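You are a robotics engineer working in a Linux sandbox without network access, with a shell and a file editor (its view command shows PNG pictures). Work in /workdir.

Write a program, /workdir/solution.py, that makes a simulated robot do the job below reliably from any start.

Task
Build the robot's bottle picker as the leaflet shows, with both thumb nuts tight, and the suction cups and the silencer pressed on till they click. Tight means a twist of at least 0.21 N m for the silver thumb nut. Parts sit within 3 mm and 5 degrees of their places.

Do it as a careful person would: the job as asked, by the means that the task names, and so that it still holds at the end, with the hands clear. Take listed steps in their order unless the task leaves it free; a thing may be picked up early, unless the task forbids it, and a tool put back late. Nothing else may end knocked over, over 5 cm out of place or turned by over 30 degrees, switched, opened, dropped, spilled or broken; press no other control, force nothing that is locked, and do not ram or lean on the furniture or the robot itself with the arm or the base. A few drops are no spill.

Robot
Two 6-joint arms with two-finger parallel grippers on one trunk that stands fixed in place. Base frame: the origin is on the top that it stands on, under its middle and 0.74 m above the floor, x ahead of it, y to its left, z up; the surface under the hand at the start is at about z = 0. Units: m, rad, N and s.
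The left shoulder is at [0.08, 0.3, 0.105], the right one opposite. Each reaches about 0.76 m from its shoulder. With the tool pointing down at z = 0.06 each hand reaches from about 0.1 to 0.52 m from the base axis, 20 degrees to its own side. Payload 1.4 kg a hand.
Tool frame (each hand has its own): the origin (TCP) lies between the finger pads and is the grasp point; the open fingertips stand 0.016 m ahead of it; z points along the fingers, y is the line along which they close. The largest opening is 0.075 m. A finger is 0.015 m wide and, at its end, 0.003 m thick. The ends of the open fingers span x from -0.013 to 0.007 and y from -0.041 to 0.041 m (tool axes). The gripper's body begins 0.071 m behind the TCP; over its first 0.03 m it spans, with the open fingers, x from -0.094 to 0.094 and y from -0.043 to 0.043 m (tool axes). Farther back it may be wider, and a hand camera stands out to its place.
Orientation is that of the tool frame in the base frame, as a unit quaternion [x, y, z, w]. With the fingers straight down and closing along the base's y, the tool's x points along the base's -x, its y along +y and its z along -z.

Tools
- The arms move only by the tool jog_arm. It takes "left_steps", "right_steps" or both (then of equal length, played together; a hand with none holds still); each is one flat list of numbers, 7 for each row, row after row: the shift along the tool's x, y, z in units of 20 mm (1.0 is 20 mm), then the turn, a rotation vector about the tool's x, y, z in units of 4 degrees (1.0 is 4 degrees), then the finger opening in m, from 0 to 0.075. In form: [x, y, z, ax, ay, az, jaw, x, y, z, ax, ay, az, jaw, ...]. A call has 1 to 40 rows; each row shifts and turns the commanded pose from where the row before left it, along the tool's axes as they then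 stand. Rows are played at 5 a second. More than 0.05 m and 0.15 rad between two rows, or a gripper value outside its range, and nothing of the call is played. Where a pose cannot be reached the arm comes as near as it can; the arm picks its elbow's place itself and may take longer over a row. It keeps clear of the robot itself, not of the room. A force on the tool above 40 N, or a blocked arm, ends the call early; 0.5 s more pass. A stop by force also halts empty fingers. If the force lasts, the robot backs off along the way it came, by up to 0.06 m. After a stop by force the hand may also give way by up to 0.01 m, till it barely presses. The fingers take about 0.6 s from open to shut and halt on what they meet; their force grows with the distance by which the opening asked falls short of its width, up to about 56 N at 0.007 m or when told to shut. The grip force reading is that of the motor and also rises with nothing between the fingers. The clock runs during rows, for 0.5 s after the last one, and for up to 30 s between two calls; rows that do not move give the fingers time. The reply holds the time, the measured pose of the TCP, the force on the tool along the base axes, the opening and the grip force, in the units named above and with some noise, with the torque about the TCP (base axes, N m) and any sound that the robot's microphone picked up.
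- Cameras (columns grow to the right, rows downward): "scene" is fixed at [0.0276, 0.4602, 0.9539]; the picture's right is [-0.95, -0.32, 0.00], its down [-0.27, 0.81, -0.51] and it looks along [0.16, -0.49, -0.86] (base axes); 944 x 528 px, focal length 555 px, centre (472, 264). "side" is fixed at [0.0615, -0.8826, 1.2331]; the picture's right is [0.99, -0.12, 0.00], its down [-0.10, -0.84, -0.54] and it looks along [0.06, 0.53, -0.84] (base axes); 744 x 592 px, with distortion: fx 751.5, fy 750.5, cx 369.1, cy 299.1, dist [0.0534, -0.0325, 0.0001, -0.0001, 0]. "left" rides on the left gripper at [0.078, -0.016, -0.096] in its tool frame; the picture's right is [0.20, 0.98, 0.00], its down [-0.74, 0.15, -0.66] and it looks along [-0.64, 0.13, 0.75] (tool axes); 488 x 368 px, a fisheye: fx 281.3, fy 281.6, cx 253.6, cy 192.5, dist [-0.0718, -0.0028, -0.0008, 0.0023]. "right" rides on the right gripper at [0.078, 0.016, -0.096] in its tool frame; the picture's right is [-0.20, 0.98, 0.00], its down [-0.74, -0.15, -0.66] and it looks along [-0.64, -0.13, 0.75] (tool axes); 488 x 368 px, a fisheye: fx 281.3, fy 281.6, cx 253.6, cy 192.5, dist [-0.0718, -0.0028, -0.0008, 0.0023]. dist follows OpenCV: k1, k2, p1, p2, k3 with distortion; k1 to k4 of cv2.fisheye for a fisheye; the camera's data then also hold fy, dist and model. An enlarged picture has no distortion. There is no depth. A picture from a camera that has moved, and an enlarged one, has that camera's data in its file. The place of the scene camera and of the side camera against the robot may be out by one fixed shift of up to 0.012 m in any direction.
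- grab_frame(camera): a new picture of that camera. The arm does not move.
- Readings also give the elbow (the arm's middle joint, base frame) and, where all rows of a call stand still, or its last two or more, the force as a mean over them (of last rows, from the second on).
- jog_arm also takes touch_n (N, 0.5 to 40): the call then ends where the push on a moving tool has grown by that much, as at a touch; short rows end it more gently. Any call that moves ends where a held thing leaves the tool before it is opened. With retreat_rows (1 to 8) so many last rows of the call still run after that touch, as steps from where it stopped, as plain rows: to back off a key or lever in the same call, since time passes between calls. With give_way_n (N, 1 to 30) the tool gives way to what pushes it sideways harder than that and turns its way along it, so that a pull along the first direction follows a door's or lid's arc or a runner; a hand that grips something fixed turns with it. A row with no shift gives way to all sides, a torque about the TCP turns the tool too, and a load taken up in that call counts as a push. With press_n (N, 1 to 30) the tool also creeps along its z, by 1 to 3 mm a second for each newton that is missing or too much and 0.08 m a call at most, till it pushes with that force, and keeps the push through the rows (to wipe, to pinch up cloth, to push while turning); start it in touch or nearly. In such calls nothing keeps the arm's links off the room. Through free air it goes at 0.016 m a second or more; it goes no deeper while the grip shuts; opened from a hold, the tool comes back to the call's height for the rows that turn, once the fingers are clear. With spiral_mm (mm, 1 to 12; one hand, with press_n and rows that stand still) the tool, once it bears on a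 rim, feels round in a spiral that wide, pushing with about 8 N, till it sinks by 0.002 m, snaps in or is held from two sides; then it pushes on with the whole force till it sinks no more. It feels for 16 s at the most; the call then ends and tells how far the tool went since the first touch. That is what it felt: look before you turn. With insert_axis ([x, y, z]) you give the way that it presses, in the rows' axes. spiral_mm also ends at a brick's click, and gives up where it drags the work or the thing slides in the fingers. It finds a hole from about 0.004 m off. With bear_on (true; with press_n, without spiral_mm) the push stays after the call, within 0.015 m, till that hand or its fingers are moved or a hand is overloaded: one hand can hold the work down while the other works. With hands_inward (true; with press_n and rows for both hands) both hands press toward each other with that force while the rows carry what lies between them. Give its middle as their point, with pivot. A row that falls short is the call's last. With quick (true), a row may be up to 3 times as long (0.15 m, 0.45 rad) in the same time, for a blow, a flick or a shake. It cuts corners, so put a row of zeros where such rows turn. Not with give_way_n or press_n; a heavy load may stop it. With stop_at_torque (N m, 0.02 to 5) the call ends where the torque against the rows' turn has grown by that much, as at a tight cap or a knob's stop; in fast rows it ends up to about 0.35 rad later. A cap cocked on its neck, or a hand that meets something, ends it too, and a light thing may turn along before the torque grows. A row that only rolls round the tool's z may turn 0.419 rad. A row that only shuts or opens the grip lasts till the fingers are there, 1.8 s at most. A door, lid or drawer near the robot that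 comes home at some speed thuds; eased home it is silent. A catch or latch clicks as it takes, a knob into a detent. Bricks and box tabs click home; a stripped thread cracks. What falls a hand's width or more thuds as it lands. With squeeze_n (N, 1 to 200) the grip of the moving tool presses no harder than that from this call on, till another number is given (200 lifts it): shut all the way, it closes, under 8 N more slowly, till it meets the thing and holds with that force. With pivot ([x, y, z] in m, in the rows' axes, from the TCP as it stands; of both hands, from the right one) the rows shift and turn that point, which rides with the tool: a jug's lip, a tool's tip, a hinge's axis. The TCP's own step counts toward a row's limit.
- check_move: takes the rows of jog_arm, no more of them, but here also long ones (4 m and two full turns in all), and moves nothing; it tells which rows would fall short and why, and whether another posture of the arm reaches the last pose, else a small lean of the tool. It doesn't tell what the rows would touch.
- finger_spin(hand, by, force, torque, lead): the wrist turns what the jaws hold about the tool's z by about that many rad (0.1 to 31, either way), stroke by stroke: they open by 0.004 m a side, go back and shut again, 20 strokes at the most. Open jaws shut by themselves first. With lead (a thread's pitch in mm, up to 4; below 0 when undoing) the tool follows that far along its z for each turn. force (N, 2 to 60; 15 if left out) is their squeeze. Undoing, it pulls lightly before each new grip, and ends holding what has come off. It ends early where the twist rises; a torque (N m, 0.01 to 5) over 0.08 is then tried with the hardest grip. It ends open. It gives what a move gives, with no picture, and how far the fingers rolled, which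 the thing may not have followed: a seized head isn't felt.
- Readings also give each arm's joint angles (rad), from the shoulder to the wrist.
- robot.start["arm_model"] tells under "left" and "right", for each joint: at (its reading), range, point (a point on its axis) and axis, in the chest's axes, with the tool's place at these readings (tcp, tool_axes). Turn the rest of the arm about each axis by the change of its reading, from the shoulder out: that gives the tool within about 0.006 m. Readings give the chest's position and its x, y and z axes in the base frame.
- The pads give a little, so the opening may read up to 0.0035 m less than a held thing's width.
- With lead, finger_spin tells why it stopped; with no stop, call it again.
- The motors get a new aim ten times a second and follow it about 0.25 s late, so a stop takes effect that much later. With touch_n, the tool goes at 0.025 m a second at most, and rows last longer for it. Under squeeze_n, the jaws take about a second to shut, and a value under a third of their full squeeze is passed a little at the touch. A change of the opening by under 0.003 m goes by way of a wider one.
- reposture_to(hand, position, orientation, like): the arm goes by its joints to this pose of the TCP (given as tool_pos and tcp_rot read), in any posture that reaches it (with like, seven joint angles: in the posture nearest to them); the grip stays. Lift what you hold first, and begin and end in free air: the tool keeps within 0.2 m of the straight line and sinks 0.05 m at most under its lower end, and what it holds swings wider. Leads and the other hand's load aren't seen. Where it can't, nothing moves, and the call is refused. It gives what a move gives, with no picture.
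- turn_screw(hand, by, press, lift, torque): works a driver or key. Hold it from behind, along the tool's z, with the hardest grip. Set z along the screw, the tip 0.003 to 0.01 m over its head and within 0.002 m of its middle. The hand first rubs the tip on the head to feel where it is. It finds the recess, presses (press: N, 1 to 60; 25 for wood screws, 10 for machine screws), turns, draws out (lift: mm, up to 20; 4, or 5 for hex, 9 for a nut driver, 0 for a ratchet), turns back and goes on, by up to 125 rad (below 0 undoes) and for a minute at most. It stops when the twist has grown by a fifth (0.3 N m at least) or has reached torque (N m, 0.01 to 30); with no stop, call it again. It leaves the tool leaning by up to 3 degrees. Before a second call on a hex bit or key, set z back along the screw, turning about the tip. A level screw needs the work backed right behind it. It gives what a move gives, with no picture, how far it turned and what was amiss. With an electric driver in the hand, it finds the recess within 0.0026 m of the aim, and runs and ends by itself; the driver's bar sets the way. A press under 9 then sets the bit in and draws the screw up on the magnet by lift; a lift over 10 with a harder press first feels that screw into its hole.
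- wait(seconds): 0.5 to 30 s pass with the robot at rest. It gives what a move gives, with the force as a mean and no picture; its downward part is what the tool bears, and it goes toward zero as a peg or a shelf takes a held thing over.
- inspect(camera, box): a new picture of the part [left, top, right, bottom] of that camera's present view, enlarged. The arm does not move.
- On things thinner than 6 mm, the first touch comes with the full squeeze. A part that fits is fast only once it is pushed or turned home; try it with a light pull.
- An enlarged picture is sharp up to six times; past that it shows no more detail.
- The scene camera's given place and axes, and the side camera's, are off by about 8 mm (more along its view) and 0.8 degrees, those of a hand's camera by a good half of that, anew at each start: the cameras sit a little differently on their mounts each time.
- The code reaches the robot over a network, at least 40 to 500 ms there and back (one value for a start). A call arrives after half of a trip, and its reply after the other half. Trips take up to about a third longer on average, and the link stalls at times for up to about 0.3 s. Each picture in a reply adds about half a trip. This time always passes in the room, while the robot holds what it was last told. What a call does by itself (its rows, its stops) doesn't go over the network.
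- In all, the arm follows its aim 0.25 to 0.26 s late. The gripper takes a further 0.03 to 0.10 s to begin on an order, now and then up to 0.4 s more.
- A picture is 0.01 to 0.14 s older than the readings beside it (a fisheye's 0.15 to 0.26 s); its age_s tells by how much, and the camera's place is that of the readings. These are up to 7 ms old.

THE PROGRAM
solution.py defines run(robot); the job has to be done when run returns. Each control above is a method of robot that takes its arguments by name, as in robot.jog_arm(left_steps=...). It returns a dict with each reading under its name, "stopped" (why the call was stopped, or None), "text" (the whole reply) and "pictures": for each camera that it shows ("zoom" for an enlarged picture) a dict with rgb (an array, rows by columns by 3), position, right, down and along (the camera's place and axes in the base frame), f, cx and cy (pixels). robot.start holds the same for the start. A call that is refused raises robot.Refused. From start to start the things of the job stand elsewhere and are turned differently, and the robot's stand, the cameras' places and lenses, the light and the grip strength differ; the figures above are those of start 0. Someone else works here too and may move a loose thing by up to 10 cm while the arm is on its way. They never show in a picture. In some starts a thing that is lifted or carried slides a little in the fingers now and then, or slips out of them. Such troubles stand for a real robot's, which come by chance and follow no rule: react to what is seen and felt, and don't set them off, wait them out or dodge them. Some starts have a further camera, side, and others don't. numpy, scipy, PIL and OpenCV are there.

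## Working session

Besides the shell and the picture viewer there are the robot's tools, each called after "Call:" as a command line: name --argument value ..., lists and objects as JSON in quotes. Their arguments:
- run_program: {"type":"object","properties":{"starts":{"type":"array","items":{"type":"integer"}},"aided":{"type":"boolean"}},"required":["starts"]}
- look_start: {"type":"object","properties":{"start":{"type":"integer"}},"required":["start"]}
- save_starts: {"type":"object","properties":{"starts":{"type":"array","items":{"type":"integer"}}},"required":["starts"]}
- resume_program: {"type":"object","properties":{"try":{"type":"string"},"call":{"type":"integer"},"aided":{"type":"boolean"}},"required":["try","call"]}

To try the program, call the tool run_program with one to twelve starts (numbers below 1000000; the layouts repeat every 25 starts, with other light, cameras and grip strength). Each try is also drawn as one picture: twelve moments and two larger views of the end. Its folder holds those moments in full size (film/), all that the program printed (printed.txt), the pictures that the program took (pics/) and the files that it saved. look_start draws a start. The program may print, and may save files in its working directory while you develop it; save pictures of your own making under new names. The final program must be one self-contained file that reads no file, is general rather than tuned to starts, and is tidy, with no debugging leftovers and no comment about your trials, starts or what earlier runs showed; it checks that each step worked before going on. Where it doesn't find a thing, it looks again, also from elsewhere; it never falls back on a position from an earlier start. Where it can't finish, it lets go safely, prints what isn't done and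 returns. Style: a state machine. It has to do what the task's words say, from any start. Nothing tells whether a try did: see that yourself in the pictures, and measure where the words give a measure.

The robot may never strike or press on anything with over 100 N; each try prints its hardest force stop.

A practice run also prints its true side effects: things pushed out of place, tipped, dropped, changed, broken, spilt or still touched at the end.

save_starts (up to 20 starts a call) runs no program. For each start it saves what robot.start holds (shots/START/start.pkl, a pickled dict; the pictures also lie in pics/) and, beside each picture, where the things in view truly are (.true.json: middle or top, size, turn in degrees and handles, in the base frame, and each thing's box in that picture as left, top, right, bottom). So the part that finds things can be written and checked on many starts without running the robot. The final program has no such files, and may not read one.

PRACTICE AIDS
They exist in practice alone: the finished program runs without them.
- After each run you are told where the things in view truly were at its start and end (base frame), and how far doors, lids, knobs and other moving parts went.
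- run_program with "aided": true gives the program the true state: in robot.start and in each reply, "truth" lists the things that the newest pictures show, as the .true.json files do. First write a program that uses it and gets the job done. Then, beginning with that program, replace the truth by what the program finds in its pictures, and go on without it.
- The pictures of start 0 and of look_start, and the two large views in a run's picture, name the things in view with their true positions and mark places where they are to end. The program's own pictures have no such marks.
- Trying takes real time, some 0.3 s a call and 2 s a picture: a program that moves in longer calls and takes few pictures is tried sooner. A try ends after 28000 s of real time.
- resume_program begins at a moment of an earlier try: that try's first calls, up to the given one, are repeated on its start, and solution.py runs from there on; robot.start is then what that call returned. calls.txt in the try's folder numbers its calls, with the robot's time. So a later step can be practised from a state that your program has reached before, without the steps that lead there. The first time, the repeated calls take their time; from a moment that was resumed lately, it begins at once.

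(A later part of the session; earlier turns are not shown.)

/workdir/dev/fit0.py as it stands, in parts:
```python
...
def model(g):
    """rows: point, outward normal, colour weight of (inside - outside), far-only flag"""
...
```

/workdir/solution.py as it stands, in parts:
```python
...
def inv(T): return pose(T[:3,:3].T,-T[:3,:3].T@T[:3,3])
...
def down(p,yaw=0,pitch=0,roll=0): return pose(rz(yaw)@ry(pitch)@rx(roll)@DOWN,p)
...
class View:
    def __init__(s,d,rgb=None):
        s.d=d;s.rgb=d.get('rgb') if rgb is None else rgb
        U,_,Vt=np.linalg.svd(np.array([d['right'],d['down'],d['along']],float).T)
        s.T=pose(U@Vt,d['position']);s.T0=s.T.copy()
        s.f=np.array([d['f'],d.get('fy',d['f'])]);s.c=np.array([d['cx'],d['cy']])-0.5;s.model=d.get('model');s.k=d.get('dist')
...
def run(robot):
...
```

```bash
cd /workdir
cat > src/a_base.py <<'EOF'
"""Builds the bottle picker: stems, keeper plate, thumb nuts, silencer, suction cups.

Lengths are in metres unless a table is scaled by MM. Poses are 4x4 matrices in the cell frame: its
origin lies on the table under the middle of the manifold bar, x points to the leaflet, z up.
"""
import itertools
from collections import namedtuple

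import cv2
import numpy as np
from scipy.optimize import least_squares
from scipy.spatial import ConvexHull
from scipy.spatial.transform import Rotation

MM = 1e-3
DEG = np.pi / 180
UP = np.array([0.0, 0.0, 1.0])


# ------------------------------------------------------------------------------------------ geometry

def rot_x(a):
    c, s = np.cos(a), np.sin(a)
    return np.array([[1, 0, 0], [0, c, -s], [0, s, c]])


def rot_y(a):
    c, s = np.cos(a), np.sin(a)
    return np.array([[c, 0, s], [0, 1, 0], [-s, 0, c]])


def rot_z(a):
    c, s = np.cos(a), np.sin(a)
    return np.array([[c, -s, 0], [s, c, 0], [0, 0, 1]])


def rot_exp(vector):
    return cv2.Rodrigues(np.asarray(vector, float))[0]


def rot_log(matrix):
    return Rotation.from_matrix(matrix[:3, :3]).as_rotvec()


def norm(v):
    return np.linalg.norm(v, axis=-1)


def unit(v):
    return v / (norm(v)[..., None] + 1e-12)


def angle_between(a, b):
    return np.arctan2(norm(np.cross(a, b)), np.dot(a, b))


def swing(a, b):
    """The smallest rotation that takes direction a to direction b."""
    axis = np.cross(a, b)
    if norm(axis) < 1e-9:
        axis = np.cross(a, [0.6, 0.8, 0.0])
    return rot_exp(unit(axis) * angle_between(a, b))


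def pose(rotation=np.eye(3), position=(0, 0, 0)):
    T = np.eye(4)
    T[:3, :3], T[:3, 3] = rotation, position
    return T


def shift(x=0.0, y=0.0, z=0.0):
    return pose(position=(x, y, z))


def twist(x):
    """Pose from a rotation vector followed by a shift."""
    return pose(rot_exp(x[:3]), x[3:6])


def untwist(T):
    return np.r_[rot_log(T), T[:3, 3]]


def inverse(T):
    return pose(T[:3, :3].T, -T[:3, :3].T @ T[:3, 3])


def apply(T, points):
    return np.asarray(points) @ T[:3, :3].T + T[:3, 3]


def turned(T, rotation, about=None):
    """T rotated in the outer frame about a point, by default its own origin."""
    about = T[:3, 3] if about is None else about
    return pose(rotation, about - rotation @ about) @ T


def blend(A, B, t):
    turn = rot_log(A[:3, :3].T @ B[:3, :3])
    return pose(A[:3, :3] @ rot_exp(turn * t), A[:3, 3] + t * (B[:3, 3] - A[:3, 3]))


def wrap(angle):
    return (angle + np.pi) % (2 * np.pi) - np.pi


class Solid:
    """A convex body, used for lines of sight and for clearances."""

    def __init__(self, corners, planes=None):
        self.corners = np.asarray(corners, float)
        if planes is None:
            planes = np.unique(ConvexHull(self.corners).equations.round(7), axis=0)
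        self.planes = planes
        self.centre = self.corners.mean(0)
        self.radius = norm(self.corners - self.centre).max()

    def at(self, T):
        normals = self.planes[:, :3] @ T[:3, :3].T
        return Solid(apply(T, self.corners), np.c_[normals, self.planes[:, 3] - normals @ T[:3, 3]])

    def distance(self, points):
        return (points @ self.planes[:, :3].T + self.planes[:, 3]).max(-1)

    def hides(self, points, eye):
        outside = points @ self.planes[:, :3].T + self.planes[:, 3]
        rate = (eye - points) @ self.planes[:, :3].T + 1e-12
        crossing = -outside / rate
        enter = np.where(rate < 0, crossing, 0).max(-1)
        leave = np.where(rate > 0, crossing, 1).min(-1)
        return leave > np.maximum(enter, 0) + 1e-4


def box(xs, ys, zs):
    return Solid(np.array(list(itertools.product(xs, ys, zs))) * MM)


def rod(a, b, radius):
    a, b = np.asarray(a, float), np.asarray(b, float)
    turns = np.arange(12) * np.pi / 6
    ring = radius * np.c_[np.cos(turns), np.sin(turns), 0 * turns] @ swing(UP, b - a).T
    return Solid(np.vstack([a + ring, b + ring]))


def hidden(points, eye, solids):
    """Which points the solids hide from the eye."""
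    out = np.zeros(len(points), bool)
    if len(points):
        rays = unit(points - eye)
        for solid in solids:
            to = solid.centre - eye
            if to @ to - max((rays @ to).max(), 0) ** 2 < solid.radius ** 2:
                out |= solid.hides(points, eye)
    return out
EOF
cat > src/b_shapes.py <<'EOF'
# ------------------------------------------------------------------------- shapes of parts and fixture
# An edge table has one row per sample: point (3), tangent (3), colour (3). The colour weights give a
# channel that is higher to the left of the tangent; zeros mean that any change of colour counts.

ANY = np.zeros(3)
LIGHT = np.ones(3) / 3
DARK = -LIGHT
YELLOW = np.array([0.6, 0.4, -1.0])


def ring_edge(centre, radius, count, colour=ANY):
    a = np.arange(count) * 2 * np.pi / count
    points = (np.array(centre) + radius * np.c_[np.cos(a), np.sin(a), 0 * a]) * MM
    return np.c_[points, -np.sin(a), np.cos(a), 0 * a, np.tile(colour, (count, 1))]


def line_edge(a, b, count, colour=ANY):
    a, b = np.array(a) * MM, np.array(b) * MM
    t = (np.arange(count)[:, None] + 1) / (count + 1)
    return np.c_[a + t * (b - a), np.tile(np.r_[unit(b - a), colour], (count, 1))]


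def border_edge(xs, ys, z, colour, spacing=9):
    corners = np.array([(xs[0], ys[0], z), (xs[1], ys[0], z), (xs[1], ys[1], z), (xs[0], ys[1], z)], float)
    return np.vstack([line_edge(a, b, int(norm(b - a) / spacing), colour)
                      for a, b in zip(corners, np.roll(corners, -1, 0))])


def far_side(border, eye):
    """The part of a top face's border that stands against the background."""
    return border[(np.cross(border[:, 3:6], UP) * unit(eye - border[:, :3])).sum(1) < -0.02]


def place_edges(T, edges):
    return np.c_[apply(T, edges[:, :3]), edges[:, 3:6] @ T[:3, :3].T, edges[:, 6:]]


class Lathe:
    """A turned part. Its frame has the origin in its foot and z along its axis; tables are (r, z) in mm."""

    def __init__(self, name, outer, rings, hull, grip, bore=()):
        self.name = name
        self.outer, self.bore = np.array(outer) * MM, np.reshape(bore, (-1, 2)) * MM
        self.radius, self.height = self.outer.max(0)
        self.width, self.grip = 2 * grip[0] * MM, grip[1] * MM
        self.rings = np.vstack([ring_edge((0, 0, z), r, int(14 + 2.5 * r)) for r, z in rings])
        self.solids = [rod(UP * low * MM, UP * high * MM, r * MM) for r, low, high in hull]
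        self.flanks = np.array([(*(a + t * (b - a)), (b[0] - a[0]) / (b[1] - a[1]))
                                for a, b in zip(self.outer, self.outer[1:]) if b[1] - a[1] > 2.5 * MM
                                for t in np.linspace(0, 1, int(norm(b - a) / (2 * MM)) + 2)[1:-1]])

    def edges(self, eye):
        """Rims and silhouette as seen from a point given in the part's frame."""
        r, z, slope = self.flanks.T
        cosine = (r + slope * (eye[2] - z)) / (np.hypot(eye[0], eye[1]) + 1e-9)
        r, z, slope, cosine = (v[abs(cosine) < 0.9] for v in (r, z, slope, cosine))
        tables = [self.rings]
        for side in (-1, 1):
            a = np.arctan2(eye[1], eye[0]) + side * np.arccos(cosine)
            out = np.c_[np.cos(a), np.sin(a)]
            tables.append(np.c_[out * r[:, None], z, unit(np.c_[out * slope[:, None], 1 + 0 * z]),
                                np.zeros((len(z), 3))])
        edges = np.vstack(tables)
        steps = np.geomspace(0.4 * MM, 60 * MM, 30)[:, None]
        ray = edges[:, None, :3] + unit(eye - edges[:, None, :3]) * steps
        r, z = np.hypot(ray[..., 0], ray[..., 1]), ray[..., 2]
        inside = r < np.interp(z, self.outer[:, 1], self.outer[:, 0], left=0, right=0) - 0.1 * MM
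        if len(self.bore):
            hollow = r < np.interp(z, self.bore[:, 1], self.bore[:, 0]) + 0.1 * MM
            inside = ~hollow & np.where(hollow[:, :1], (z > 0) & (z < self.height), inside)
        return edges[~inside.any(1)]


STEM = Lathe("cup stem",
             [(5.2, 0), (6, 1), (6, 13), (11, 13), (11, 17), (7, 17), (7, 44.2), (6.2, 45.2), (4, 45.2),
              (4, 52.3), (2.8, 54.3)],
             rings=[(5.2, 0), (6, 5), (6, 7), (11, 13), (11, 17), (7, 17), (6.2, 45.2), (4, 45.2),
                    (2.8, 54.3), (1.75, 54.3)],
             hull=[(6, 0, 13), (11, 13, 17), (7, 17, 45), (4, 45, 54.3)], grip=(7, 37))
SILENCER = Lathe("silencer",
                 [(4.2, 0), (5, 1), (5, 10.7), (9.5, 10.7), (9.5, 17), (9, 17), (9, 48), (7.3, 51)],
                 rings=[(4.2, 0), (9.5, 10.7), (9, 17.2), (7.3, 51)],
                 hull=[(5, 0, 11), (9.5, 11, 51)], grip=(9, 36))
NUT = Lathe("thumb nut", [(8, 0), (8, 5.2), (13.8, 5.2), (13.8, 15.4), (13.3, 16)],
            rings=[(8, 0), (5.2, 0), (13.8, 5.2), (13.33, 16), (5.2, 16)],
            hull=[(8, 0, 5), (14, 5, 16)], grip=(14, 20))
CUP = Lathe("suction cup", [(10, 0), (10, 9.2), (17.2, 13.6), (12.2, 17.4), (19, 24)],
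            rings=[(10, 0), (4, 0), (17.2, 13.6), (19, 24), (9.5, 17.1), (4, 10.3)],
            hull=[(10, 0, 11), (19.5, 11, 24)], grip=(19.5, 24),
            bore=[(4, 0), (4, 10.3), (14, 13.6), (9.5, 17.1), (19, 24)])

HOLES = (-125, -75, -25, 25, 75, 125)
STUDS = (-175, 175)
PORT = 60
BAR_TOP = 45


class Plate:
    """The keeper plate. Its frame has the origin in the middle of its underside and y along it."""
    name, width, grip, height = "keeper plate", 40 * MM, 8 * MM, 8 * MM
    solids = [box((-19.7, 19.7), (-192.7, 192.7), (0, 7.7))]
    holes = np.vstack([ring_edge((0, y, 8), 7.7, 20, DARK) for y in HOLES]
                      + [ring_edge((0, y, 8), 4.6, 12, DARK) for y in STUDS])
    border = border_edge((-20, 20), (-193, 193), 8, LIGHT)

    def edges(self, eye):
        return np.vstack([self.holes, far_side(self.border, eye)])


KEEPER = Plate()
KEEPER_REST = shift(-105 * MM, 0, 12 * MM)

FIXTURE_RINGS = np.vstack(
    [ring_edge((0, y, BAR_TOP), 6.05, 20, DARK) for y in HOLES]
    + [ring_edge((PORT, 0, BAR_TOP), 12, 24, YELLOW), ring_edge((PORT, 0, BAR_TOP), 6.1, 12, -YELLOW)]
    + [ring_edge((x, y, 18), 6.3, 12, DARK) for x in (-35, 15) for y in (270, 320, 370)])
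FIXTURE_BORDERS = np.vstack([
    border_edge((-26, 26), (-194.7, 194.7), BAR_TOP, DARK), border_edge((26, 81.8), (-29.8, 29.8), BAR_TOP, DARK),
    border_edge((-54.8, 54.8), (-74.7, 74.7), 7.5, YELLOW), border_edge((-55, 35), (250, 390), 18, LIGHT),
    border_edge((-133, -97), (312, 348), 15, LIGHT)])
FIXTURE_BORDERS = FIXTURE_BORDERS[box((24, 28), (-32, 32), (40, 50)).distance(FIXTURE_BORDERS[:, :3]) > 0]
FIXTURE_SOLIDS = (
    [box((-25.7, 25.7), (-194.4, 194.4), (18, 44.7)), box((0, 81.5), (-29.5, 29.5), (18, 44.7)),
     box((-54.5, 54.5), (-74.4, 74.4), (0, 7.2)), rod(UP * 7 * MM, UP * 18 * MM, 41 * MM),
     box((-54.7, 34.7), (250.3, 389.7), (0, 17.7)), box((-22, 2), (230, 410), (0, 4)),
     box((-132.7, -97.3), (312.3, 347.7), (0, 14.7)), box((-127, -103), (292, 368), (0, 4))]
    + [box((-135, -75), (y - 6, y + 6), (0, 11.7)) for y in (-149, 149)]
    + [rod((0, y * MM, 45 * MM), (0, y * MM, top * MM), r * MM) for y in STUDS for r, top in ((9.5, 49), (4, 66))])
LEAFLET = Solid(np.array([(x, y, z) for x, z in ((152, 0), (304, 268), (330, 0)) for y in (-180, 250)]) * MM)
TABLE = np.array([(-400, -700), (395, 700)]) * MM


def fixture_edges(eye):
    return np.vstack([FIXTURE_RINGS, far_side(FIXTURE_BORDERS, eye)])


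# The gripper, in the tool frame. A finger's y counts from its pad; rows are (z, back x, front x, thickness).
FINGER = [(14, -5.5, 5.44, 2.82), (-13.5, -26, 5.69, 7.62), (-51, -62, 6.03, 23.17), (-71, -92, 6, 25)]
FINGER_SOLIDS = {side: [Solid(np.array([(x, side * y, z + 1) for z, back, front, thick in pair
                                        for x in (back - 1, front + 1) for y in (0.3, thick + 1)]) * MM)
                        for pair in zip(FINGER, FINGER[1:])] for side in (-1, 1)}
PALM = box((-92, 8), (-62, 62), (-95, -60))


def gripper_solids(opening):
    return [PALM] + [s.at(shift(y=side * opening / 2)) for side in (-1, 1) for s in FINGER_SOLIDS[side]]


def finger_edges(opening):
    """The outline of both fingers as the hand's own camera sees it."""
    tip, knee, root = (np.array([front, thick + opening / 2 / MM, z]) for z, _, front, thick in FINGER[:3])
    mirror = np.array([1, -1, 1])
    spans = [(tip - (0, 1.7, 0), tip, 3), (tip, knee, 14), (knee, (knee + root) / 2, 12)]
    return np.vstack([line_edge(b, a, n, DARK) for a, b, n in spans]
                     + [line_edge(a * mirror, b * mirror, n, DARK) for a, b, n in spans])
EOF
cat > src/c_vision.py <<'EOF'
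# -------------------------------------------------------------------------------------------- vision

Fit = namedtuple("Fit", "x information count support")


def sample(image, pixels):
    pixels = np.asarray(pixels, np.float32)
    values = cv2.remap(image, pixels.reshape(len(pixels), -1, 2), None, cv2.INTER_LINEAR,
                       borderMode=cv2.BORDER_REPLICATE)
    return values.reshape(pixels.shape[:-1] + image.shape[2:])


def pixel_grid(reach, step):
    line = np.arange(-int(reach / step), int(reach / step) + 1) * step
    return np.stack(np.meshgrid(line, line), -1).reshape(-1, 2).astype(np.float32)


class View:
    """A picture with its lens. `given` is the reported camera pose (base frame), `T` the estimated one."""

    def __init__(self, picture):
        self.rgb = picture["rgb"][..., :3]
        self.image = self.rgb.astype(np.float32)
        self.size = np.array(self.rgb.shape[1::-1])
        u, _, vt = np.linalg.svd(np.array([picture["right"], picture["down"], picture["along"]], float).T)
        self.given = self.T = pose(u @ vt, picture["position"])
        self.focal = np.array([picture["f"], picture.get("fy", picture["f"])], float)
        self.centre = np.array([picture["cx"], picture["cy"]]) - 0.5
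        self.fisheye = picture.get("model") == "fisheye"
        k = np.zeros(5) if picture.get("dist") is None else np.array(picture["dist"], float)
        self.warp = np.r_[k[3::-1], 1] if self.fisheye else np.r_[k[[4, 1, 0]], 1]
        self.fields = {}

    @property
    def eye(self):
        return self.T[:3, 3]

    def lens(self, points):
        """Pixels of points in the camera frame."""
        off = np.hypot(points[..., 0], points[..., 1]) + 1e-12
        r = np.arctan2(off, points[..., 2])
        if not self.fisheye:
            r = np.tan(np.minimum(r, 1.5))
        scale = r * np.polyval(self.warp, np.minimum(r * r, 1.5)) / off
        return points[..., :2] * scale[..., None] * self.focal + self.centre

    def pixels(self, points):
        return self.lens(apply(inverse(self.T), points))

    def rays(self, pixels):
        m = (np.asarray(pixels, float) - self.centre) / self.focal
        r = bent = norm(m)
        for _ in range(6):
            r = bent / np.polyval(self.warp, np.minimum(r * r, 1.5))
        a = (r if self.fisheye else np.arctan(r))[..., None]
        return np.concatenate([unit(m) * np.sin(a), np.cos(a)], -1) @ self.T[:3, :3].T

    def on_plane(self, pixels, z):
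        rays = self.rays(pixels)
        return self.eye + rays * (z - self.eye[2]) / np.minimum(rays[..., 2:], -1e-3)

    def inside(self, pixels, border=3):
        ok = ((pixels > border) & (pixels < self.size - 1 - border)).all(-1)
        return ok & (norm(pixels - self.centre) < 0.94 * self.focal[0]) if self.fisheye else ok

    def scale(self, point):
        """Pixels per metre at a point."""
        across = unit(np.cross(point - self.eye, self.T[:3, 1])) * MM
        return norm(self.pixels(point + across) - self.pixels(point)) / MM

    def trace(self, C, edges):
        """Pixels and left-hand normals of edges whose frame has the pose C in the camera."""
        pixels = self.lens(apply(C, edges[:, :3]))
        along = unit(self.lens(apply(C, edges[:, :3] + 1e-5 * edges[:, 3:6])) - pixels)
        return pixels, along[:, ::-1] * (1, -1)

    def field(self, blur):
        """Edge direction as a doubled angle; its length nears 1 where an edge stands out of the grain."""
        if blur not in self.fields:
            smooth = cv2.GaussianBlur(np.sqrt(self.image + 8), (0, 0), blur)
            gx, gy = cv2.Scharr(smooth, -1, 1, 0), cv2.Scharr(smooth, -1, 0, 1)
            xx, yy, xy = (gx * gx).sum(-1), (gy * gy).sum(-1), (gx * gy).sum(-1)
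            floor = max(12 * np.percentile((xx + yy)[::3, ::3], 35), 3 / blur ** 2)
            self.fields[blur] = np.dstack([xx - yy, 2 * xy]) / (xx + yy + np.float32(floor))[..., None]
        return self.fields[blur]

    def slide(self, C, edges, offsets, blur):
        """How well the edges match the picture at each pixel offset, from -1 to 1."""
        pixels, normals = self.trace(C, edges)
        ok = self.inside(pixels)
        if ok.sum() < 8:
            return np.zeros(len(offsets))
        nx, ny = normals[ok].T.astype(np.float32)
        found = sample(self.field(blur), pixels[ok, None].astype(np.float32) + offsets)
        return ((nx * nx - ny * ny) @ found[..., 0] + 2 * nx * ny @ found[..., 1]) / (ok.sum() + 5)

    def find_edges(self, pixels, normals, colours, reach):
        """Offsets along the normals to the picture's edges, and which of them were found."""
        steps = np.arange(-reach - 1.5, reach + 1.6, 0.5)
        line = pixels[:, None] + steps[:, None] * normals[:, None]
        along = normals[:, None, ::-1] * (1, -1)
        profile = sum(sample(self.image, line + k * along) for k in (-1, 0, 1)) / 3
        change, steps = profile[:, 4:] - profile[:, :-4], steps[2:-2]
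        strength = np.where(colours.any(1)[:, None], (change * colours[:, None]).sum(-1), norm(change) / 1.7)
        before, peak, after = strength[:, :-2], strength[:, 1:-1], strength[:, 2:]
        merit = np.sqrt(np.maximum(peak, 0)) * np.exp(-0.5 * (steps[1:-1] / reach) ** 2)
        merit *= (peak >= before) & (peak >= after) & (peak > 3.5)
        rows, best = np.arange(len(pixels)), merit.argmax(1)
        a, b, c = before[rows, best], peak[rows, best], after[rows, best]
        return steps[best + 1] + 0.25 * (a - c) / np.minimum(a - 2 * b + c, -1e-6), merit[rows, best] > 0

    def fit(self, edges_at, pose_at, sigma, reaches, start=None):
        """Fits parameters with zero-mean priors so that a model's edges lie on the picture's.

        pose_at(x) is the model's pose in the camera and edges_at(x) its visible edges.
        """
        sigma = np.asarray(sigma, float)
        x = np.zeros(len(sigma)) if start is None else np.array(start, float)
        result = Fit(x, np.zeros((len(x), len(x))), 0, 0.0)
        for reach in reaches:
            edges = edges_at(x)
            pixels, normals = self.trace(pose_at(x), edges)
            ok = self.inside(pixels)
            if ok.sum() < 8:
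                break
            edges, pixels, normals = edges[ok], pixels[ok], normals[ok]
            offsets, found = self.find_edges(pixels, normals, edges[:, 6:], reach)
            slopes = np.array([((self.lens(apply(pose_at(x + 1e-5 * e), edges[:, :3])) - pixels) * normals).sum(1)
                               for e in np.eye(len(x))]).T / 1e-5
            step = np.zeros(len(x))
            for width in np.geomspace(reach / 2, max(reach / 6, 0.4), 5):
                weight = found / (1 + ((offsets - slopes @ step) / width) ** 2) / max(width, 0.6) ** 2
                information = slopes.T @ (slopes * weight[:, None])
                step = np.linalg.solve(information + np.diag(sigma ** -2),
                                       slopes.T @ (weight * offsets) - x / sigma ** 2)
            x = x + step
            agree = found & (abs(offsets - slopes @ step) < 0.8)
            result = Fit(x, information, int(agree.sum()), float(agree.mean()))
        return result


def seen_edges(shape, T, eye, solids):
    """A part's edges, in its own frame, that neither it nor the solids hide."""
    edges = shape.edges(apply(inverse(T), eye))
    return edges[~hidden(apply(T, edges[:, :3]), eye, solids)]


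def locate_camera(view, landmarks, turn, move):
    """Corrects view.T, uncertain by about `turn` and `move`, on landmarks(eye). Returns the fit."""
    guess, start, reaches = view.T, np.zeros(6), (3, 2, 2)
    edges = landmarks(view.eye)
    edges = edges[view.inside(view.pixels(edges[:, :3]))]
    if len(edges) < 20:
        return Fit(start, np.zeros((6, 6)), 0, 0.0)
    distance = np.median(norm(edges[:, :3] - view.eye))
    doubt = 2.5 * view.focal[0] * np.hypot(turn, move / distance)
    if doubt > 3:
        offsets, best, reaches = pixel_grid(min(doubt, 70), 2), -1, (6, 4, 3, 2, 2)
        rolls = np.arange(-round(turn / 0.015), round(turn / 0.015) + 1) * 0.03
        zooms = np.arange(-round(move / distance / 0.03), round(move / distance / 0.03) + 1) * 0.04 * distance
        for roll, zoom in itertools.product(rolls, zooms):
            trial = twist([0, 0, roll, 0, 0, zoom])
            scores = view.slide(inverse(guess @ trial), edges[::1 + len(edges) // 250], offsets, 2.0)
            if scores.max() > best:
                du, dv = offsets[scores.argmax()] / view.focal
                best, start = scores.max(), untwist(trial @ twist([dv, -du, 0, 0, 0, 0]))
        if len(rolls) > 1:
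            reaches = (10, 8) + reaches
    fit = view.fit(lambda x: landmarks(apply(guess, x[3:])), lambda x: inverse(guess @ twist(x)),
                   [turn] * 3 + [move] * 3, reaches, start)
    view.T = guess @ twist(fit.x)
    return fit


def locate_part(view, shape, guess, sigma, solids, search=0.0):
    """Fits a part's pose. sigma is its uncertainty as a twist about its middle, in its own axes.

    A search of that many metres slides it along its x and y first. Returns the pose and the fit.
    """
    middle = guess @ shift(z=shape.height / 2)
    camera, scale = inverse(view.T), view.scale(middle[:3, 3])

    def pose_at(x):
        return middle @ twist(x) @ shift(z=-shape.height / 2)

    def edges_at(x):
        return seen_edges(shape, pose_at(x), view.eye, solids)

    start = np.zeros(6)
    if search:
        loose = np.array(sigma[3:])
        for reach, step, blur in ((search * scale, max(2, search * scale / 30), 2.0), (5, 1, 1.2)):
            offsets = pixel_grid(reach, step)
            offset = offsets[view.slide(camera @ pose_at(start), edges_at(start), offsets, blur).argmax()]
            goal = view.pixels(apply(middle, start[3:])) + offset
            for _ in range(3):
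                here = view.pixels(apply(middle, start[3:]))
                slopes = (view.pixels(apply(middle, start[3:] + MM * np.eye(3))) - here).T / MM
                start[3:] += loose * (np.linalg.pinv(slopes * loose) @ (goal - here))
    fit = view.fit(edges_at, lambda x: camera @ pose_at(x), sigma,
                   [max(2, k * scale * MM) for k in (1.2, 0.8, 0.5, 0.3, 0.3)], start)
    return pose_at(fit.x), fit
EOF
cat > src/d_hand.py <<'EOF'
# ---------------------------------------------------------------------------------------------- arms
# Joint angles are base yaw, shoulder, elbow, wrist pitch, wrist tilt and roll; all zero with the upper
# arm upright, the forearm level and the fingers down.

FINGERS_DOWN = np.diag([-1.0, 1.0, -1.0])
LINKS = np.array([(20, 0, 0), (0, 0, 264), (245, 0, 60), (0, 0, -74), (0, 0, 0), (-44, 0, -166.3)]) * MM
JOINTS = ((rot_z, 2), (rot_y, 1), (rot_y, 1), (rot_y, 1), (rot_x, 0), (rot_z, 2))
JOINT_LOW = np.array([-2.55, -1.52, -1.25, -3.09, -1.52, -2.05])
JOINT_HIGH = np.array([2.55, 2.05, 1.47, -0.035, 1.52, 2.05])
LINK_WEIGHTS = np.array([0, 8, 9, 7, 0, 8])
WIDE_OPEN = 0.075


def tool_pose(position, yaw=0.0, lean=0.0):
    """Fingers down with the camera behind; a positive lean tips them forward, away from the camera."""
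    return pose(rot_z(yaw) @ rot_y(-lean) @ FINGERS_DOWN, position)


def arm_chain(angles):
    """The tool pose, the joint positions (and the TCP) and the joint axes, from the shoulder's base."""
    R, points, axes = np.eye(3), [np.zeros(3)], []
    for (rotation, axis), link, angle in zip(JOINTS, LINKS, angles):
        axes.append(R[:, axis])
        R = R @ rotation(angle)
        points.append(points[-1] + R @ link)
    return pose(R @ FINGERS_DOWN, points[-1]), np.array(points), np.array(axes)


def arm_angles(T):
    """Inverse of arm_chain. A pose that is too far away gives an elbow beyond its limit."""
    R = T[:3, :3] @ FINGERS_DOWN
    wrist = T[:3, 3] - R @ LINKS[5]
    yaw = np.arctan2(wrist[1], wrist[0])
    M = rot_z(-yaw) @ R
    pitch = np.arctan2(M[0, 2], M[2, 2])
    out = np.hypot(wrist[0], wrist[1]) - LINKS[0, 0] - LINKS[3, 2] * np.sin(pitch)
    high = wrist[2] - LINKS[3, 2] * np.cos(pitch)
    span, upper, fore = np.hypot(out, high), LINKS[1, 2], np.hypot(LINKS[2, 0], LINKS[2, 2])
    at_shoulder = np.arccos(min(1, (upper ** 2 + span ** 2 - fore ** 2) / (2 * upper * span)))
    at_elbow = np.arccos(min(1, max(-1, (upper ** 2 + fore ** 2 - span ** 2) / (2 * upper * fore))))
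    shoulder = np.arctan2(out, high) - at_shoulder
    elbow = np.pi - at_elbow - np.arctan2(LINKS[2, 0], LINKS[2, 2])
    return np.array([yaw, shoulder, elbow, pitch - shoulder - elbow,
                     np.arctan2(-M[1, 2], np.hypot(M[1, 0], M[1, 1])), np.arctan2(M[1, 0], M[1, 1])])


def gravity_torques(angles):
    _, points, axes = arm_chain(angles)
    moments = np.cumsum((LINK_WEIGHTS[:, None] * (points[:-1] + points[1:]) / 2)[::-1], 0)[::-1]
    levers = moments - np.cumsum(LINK_WEIGHTS[::-1])[::-1, None] * points[:-1]
    return levers[:, 0] * axes[:, 1] - levers[:, 1] * axes[:, 0]


class ArmModel:
    """Maps an arm's readings to where its hand truly is, learnt from what its camera sees.

    Parameters: joint offsets (6), twist of the base (6), twist of the camera mount (6), joint sag (6).
    """
    SIGMA = np.r_[0.02, 0.02, 0.03, 0.07, 0.05, 0.05, 0.012, 0.012, 0.02, 0.02, 0.02, 0.01,
                  [0.007] * 3, [0.006] * 3, 1e-6, 0.001, 0.002, 0.005, 0.005, 1e-6]
    SAG = np.array([0, 0.0008, 0.0025, 0.009, 0.004, 0])

    def __init__(self, base, mount):
        self.first_base, self.first_mount = base, mount
        self.sightings, self.mount_sightings = [], []
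        self.use(np.zeros(len(self.SIGMA)))

    def use(self, x):
        self.x, self.offsets, self.sag = x, x[:6], self.SAG + x[18:]
        self.base, self.mount = self.first_base @ twist(x[6:12]), self.first_mount @ twist(x[12:18])

    def true_angles(self, angles):
        return angles + self.offsets + self.sag * gravity_torques(angles)

    def tool(self, angles):
        return self.base @ arm_chain(self.true_angles(angles))[0]

    def angles(self, T):
        true = arm_angles(inverse(self.base) @ T)
        return true - self.offsets - self.sag * gravity_torques(true - self.offsets)

    def margin(self, T):
        """How far the tightest joint is from its limit at a pose."""
        angles = self.angles(T)
        stretch = arm_angles(inverse(self.base) @ T)[2] - JOINT_LOW[2] - 0.2
        return min((angles - JOINT_LOW).min(), (JOINT_HIGH - angles).min(), stretch)

    @staticmethod
    def weights(information, turn, move):
        covariance = np.linalg.inv(information + np.eye(6)) + np.diag([turn ** 2] * 3 + [move ** 2] * 3)
        return np.linalg.cholesky(np.linalg.inv(covariance)).T

    def add_sighting(self, angles, camera, information):
        self.sightings.append((angles, gravity_torques(angles), inverse(camera),
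                               self.weights(information, 0.002, 0.5 * MM)))

    def add_mount(self, mount, information):
        self.mount_sightings.append((inverse(mount), self.weights(information, 0.002, 0.3 * MM)))

    def misfits(self):
        return [weights @ untwist(camera @ self.base @ arm_chain(angles + self.offsets + self.sag * load)[0]
                                  @ self.mount) for angles, load, camera, weights in self.sightings]

    def solve(self):
        def residuals(x):
            self.use(x)
            seen = [r / (1 + r @ r / 25) ** 0.35 for r in self.misfits()]
            mounts = [weights @ untwist(mount @ self.mount) for mount, weights in self.mount_sightings]
            return np.concatenate([x / self.SIGMA] + seen + mounts)

        self.use(least_squares(residuals, self.x, x_scale=self.SIGMA, max_nfev=12, ftol=1e-3).x)


class Hand:
    """One arm with its gripper and camera. All poses that it takes and gives are true ones."""

    def __init__(self, link, name, base):
        self.link, self.name = link, name
        self.side = 1 if name == "left" else -1
        joints = np.array(link.reading["arm_model"][name]["point"])
        self.root = shift(*(np.r_[joints[0, :2], joints[1, 2]] + link.reading["chest position"]).round(3))
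        self.lens = View(link.reading["pictures"][name])
        self.model = ArmModel(base @ self.root, inverse(self.read_pose) @ self.lens.given)
        self.aim, self.jaw = self.read_pose, WIDE_OPEN
        self.held, self.hold = None, None
        self.trim = np.eye(4)

    def read(self, key):
        return np.array(self.link.reading[f"{self.name}_{key}"])

    @property
    def read_pose(self):
        return pose(Rotation.from_quat(self.read("tcp_rot")).as_matrix(), self.read("tool_pos"))

    @property
    def angles(self):
        return arm_angles(inverse(self.root) @ self.read_pose)

    @property
    def T(self):
        """The tool's pose: the arm model, trimmed by the last sight of the fixture from nearby."""
        return self.trim @ self.model.tool(self.angles)

    @property
    def goal(self):
        return self.trim @ self.model.tool(arm_angles(inverse(self.root) @ self.aim))

    @property
    def opening(self):
        return float(self.read("width"))

    def rows(self, path, step):
        """Rows for jog_arm that lead the aim through the poses of a path."""
        rows = []
        for T in path:
            goal = self.root @ arm_chain(self.model.angles(inverse(self.trim) @ T))[0]
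            whole = untwist(inverse(self.aim) @ goal)
            count = int(max(norm(whole[:3]) / 0.14, norm(whole[3:]) / step)) + 1
            start = self.aim
            for k in range(count):
                ahead = blend(start, goal, (k + 1) / count)
                x = untwist(inverse(self.aim) @ ahead)
                rows.append([*(x[3:] / 0.02), *(x[:3] / (4 * DEG)), self.jaw])
                self.aim = ahead
        return rows

    def move(self, *path, jaw=None, step=0.03, rest=0, **options):
        """Plays a path, then `rest` still rows. Returns why it was stopped, or None."""
        self.jaw = self.jaw if jaw is None else float(np.clip(jaw, 0, WIDE_OPEN))
        rows = self.rows(path, step) + [[0] * 6 + [self.jaw]] * rest
        stopped = None
        while rows and not stopped:
            steps, rows = [float(v) for row in rows[:40] for v in row], rows[40:]
            stopped = self.link.call("jog_arm", **{self.name + "_steps": steps}, **options)["stopped"]
        lag = untwist(inverse(self.aim) @ self.read_pose)
        if stopped or norm(lag[:3]) > 1.3 * DEG or norm(lag[3:]) > 2.5 * MM:
            self.aim = self.read_pose
        return stopped

    def look(self, point=None, span=None):
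        """A picture of the hand camera: the whole view, or `span` metres round a point enlarged."""
        self.lens.T = self.T @ self.model.mount
        view = self.link.picture(self.name, self.lens, point, span)
        view.T = self.lens.T
        return view

    def solids(self):
        """The gripper, as it hides things from its own camera."""
        T = self.T
        return [solid.at(T) for solid in gripper_solids(self.opening)]


class Link:
    """The connection to the robot: keeps the newest readings and what was heard."""

    def __init__(self, robot):
        self.robot, self.reading, self.heard = robot, robot.start, ""

    def call(self, name, **arguments):
        reply = getattr(self.robot, name)(**arguments)
        if "left_tool_pos" in reply:
            self.reading = reply
        return reply

    def picture(self, camera, lens, point=None, span=None):
        if point is None:
            return View(self.call("grab_frame", camera=camera)["pictures"][camera])
        half = np.minimum(lens.scale(point) * span / 2, lens.size / 2 - 1)
        middle = np.clip(lens.pixels(point), half, lens.size - half)
        corners = [int(round(v)) for v in (*(middle - half), *(middle + half))]
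        return View(self.call("inspect", camera=camera, box=corners)["pictures"]["zoom"])
EOF
cat > dev/devlog.py <<'EOF'

# ---- development harness
import pickle as _pk, time as _tm
np.set_printoptions(precision=2, suppress=True, linewidth=200)
cv2.setNumThreads(1)
_LOG = {}
def dbg(*a):
    if 'f' not in _LOG: _LOG['f'] = open('dbg.txt', 'w')
    print('[%d]' % _LOG.get('n', 0), *[round(float(x), 2) if isinstance(x, (float, np.floating)) else x for x in a], file=_LOG['f'], flush=True)
def keep(tag, **kw):
    if 'k' not in _LOG: _LOG['k'] = open('keep.pkl', 'wb')
    _pk.dump((_LOG.get('n', 0), tag, kw), _LOG['k']); _LOG['k'].flush()
_STD = ('t:', 'left_', 'right_', 'chest', 'left joints', 'right joints', 'taken')
class Logged:
    def __init__(s, robot):
        s.r = robot; s.start = robot.start; s.Refused = robot.Refused; s.f = open('log.pkl', 'wb'); _LOG['n'] = 0; s.put('start', {}, robot.start)
    def put(s, name, kw, r):
        d = {k: v for k, v in r.items() if k != 'pictures'}
        d['pictures'] = {c: {k: v for k, v in p.items() if k != 'rgb'} for c, p in r.get('pictures', {}).items()}
        if 'truth' in r: _LOG['truth'] = r['truth']
        _pk.dump((_LOG['n'], name, kw, d, None, _tm.time()), s.f); s.f.flush()
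        odd = [l for l in r['text'].split('\n') if not l.startswith(_STD) and 'times; it has' not in l]
        if odd or r.get('stopped'): dbg('   >>', name, {k: v for k, v in kw.items() if 'steps' not in k}, r.get('stopped'), odd)
    def __getattr__(s, name):
        def f(**kw):
            _LOG['n'] += 1; r = getattr(s.r, name)(**kw); s.put(name, kw, r); return r
        return f
EOF
cat > dev/build.py <<'EOF'
"""build.py [files...]: core + harness + experiment files;  build.py dev: whole program with harness;  build.py final"""
import sys,glob,re,ast
src=sorted(glob.glob('/workdir/src/*.py'));a=sys.argv[1:]
text='\n\n'.join(open(f).read() for f in src)
if a==['final']:
    lines=text.split('\n');drop=set()
    for n in ast.walk(ast.parse(text)):
        if isinstance(n,ast.Expr) and isinstance(n.value,ast.Call) and getattr(n.value.func,'id','') in('dbg','keep'):drop|=set(range(n.lineno-1,n.end_lineno))
    out='\n'.join(l for i,l in enumerate(lines) if i not in drop)
else:
    out=text+open('/workdir/dev/devlog.py').read()+''.join('\n'+open('/workdir/'+f).read() for f in a if f not in('dev','lib'))+'\n_run=run\ndef run(robot): _run(Logged(robot))\n'
open('/workdir/dev/lib.py','w').write(text+'\nnp.set_printoptions(precision=2,suppress=True,linewidth=200)\ndef dbg(*a):pass\ndef keep(*a,**k):pass\n')
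if a!=['lib']:
    compile(out,'solution.py','exec');open('/workdir/solution.py','w').write(out)
EOF
```

```text
(no output)
```

```bash
cd /workdir && ls -la . src dev exp runs && wc -l src/*.py dev/*.py
```

```text
.:
total 48
drwxr-xr-x  9 agent agent 4096 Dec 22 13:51 .
drwxr-xr-x 22 root  root  4096 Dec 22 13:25 ..
drwxr-xr-x  2 agent agent 4096 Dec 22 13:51 dev
drwxr-xr-x  2 agent agent 4096 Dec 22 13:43 exp
drwxr-xr-x  2 agent agent 4096 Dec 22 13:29 pics
drwxr-xr-x 10 agent agent 4096 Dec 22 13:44 runs
drwxr-xr-x 14 agent agent 4096 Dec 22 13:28 shots
-rw-r--r--  1 agent agent 6595 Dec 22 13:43 solution.py
drwxr-xr-x  2 agent agent 4096 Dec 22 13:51 src
drwxr-xr-x  3 agent agent 4096 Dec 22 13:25 start0

dev:
total 202580
drwxr-xr-x 2 agent agent      4096 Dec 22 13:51 .
drwxr-xr-x 9 agent agent      4096 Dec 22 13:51 ..
-rw-r--r-- 1 agent agent      1151 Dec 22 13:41 a1.py
-rw-r--r-- 1 agent agent       865 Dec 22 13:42 a2.py
-rw-r--r-- 1 agent agent      1634 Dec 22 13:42 a3.py
-rw-r--r-- 1 agent agent       636 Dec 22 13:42 a4.py
-rw-r--r-- 1 agent agent      1558 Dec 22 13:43 a5.py
-rw-r--r-- 1 agent agent      4037 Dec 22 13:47 a6.py
-rw-r--r-- 1 agent agent      2941 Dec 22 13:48 a7.py
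-rw-r--r-- 1 agent agent      3044 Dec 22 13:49 a7b.py
-rw-r--r-- 1 agent agent 103606373 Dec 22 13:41 all.pkl
-rw-r--r-- 1 agent agent 103753930 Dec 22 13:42 all2.pkl
-rw-r--r-- 1 agent agent      3673 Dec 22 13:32 base0.py
-rw-r--r-- 1 agent agent      1004 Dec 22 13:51 build.py
-rw-r--r-- 1 agent agent      2032 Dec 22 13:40 cam0.py
-rw-r--r-- 1 agent agent      1516 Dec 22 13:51 devlog.py
-rw-r--r-- 1 agent agent      5166 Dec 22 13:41 fit0.py
-rw-r--r-- 1 agent agent      1967 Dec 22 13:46 lathe0.py
-rw-r--r-- 1 agent agent       739 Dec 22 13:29 mont.py

exp:
total 20
drwxr-xr-x 2 agent agent 4096 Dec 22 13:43 .
drwxr-xr-x 9 agent agent 4096 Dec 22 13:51 ..
-rw-r--r-- 1 agent agent  598 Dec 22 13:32 e1.py
-rw-r--r-- 1 agent agent 1723 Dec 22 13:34 e2.py
-rw-r--r-- 1 agent agent 1557 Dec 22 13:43 e3.py

runs:
total 40
drwxr-xr-x 10 agent agent 4096 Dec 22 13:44 .
drwxr-xr-x  9 agent agent 4096 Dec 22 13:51 ..
drwxr-xr-x  4 agent agent 4096 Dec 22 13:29 002_start0
drwxr-xr-x  4 agent agent 4096 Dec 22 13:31 003_start2
drwxr-xr-x  4 agent agent 4096 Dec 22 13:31 003_start3
drwxr-xr-x  4 agent agent 4096 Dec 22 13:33 004_start0
drwxr-xr-x  4 agent agent 4096 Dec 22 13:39 005_start0
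drwxr-xr-x  4 agent agent 4096 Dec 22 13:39 005_start11
drwxr-xr-x  4 agent agent 4096 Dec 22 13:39 005_start6
drwxr-xr-x  4 agent agent 4096 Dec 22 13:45 006_start0

src:
total 52
drwxr-xr-x 2 agent agent  4096 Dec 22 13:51 .
drwxr-xr-x 9 agent agent  4096 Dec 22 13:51 ..
-rw-r--r-- 1 agent agent  4329 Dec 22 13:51 a_base.py
-rw-r--r-- 1 agent agent  8196 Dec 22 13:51 b_shapes.py
-rw-r--r-- 1 agent agent 10282 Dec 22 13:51 c_vision.py
-rw-r--r-- 1 agent agent  9589 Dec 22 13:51 d_hand.py
  154 src/a_base.py
  155 src/b_shapes.py
  202 src/c_vision.py
  211 src/d_hand.py
   18 dev/a1.py
   14 dev/a2.py
   24 dev/a3.py
   10 dev/a4.py
   21 dev/a5.py
   40 dev/a6.py
   42 dev/a7.py
   40 dev/a7b.py
   73 dev/base0.py
   14 dev/build.py
   39 dev/cam0.py
   27 dev/devlog.py
   78 dev/fit0.py
   27 dev/lathe0.py
   15 dev/mont.py
 1204 total
```

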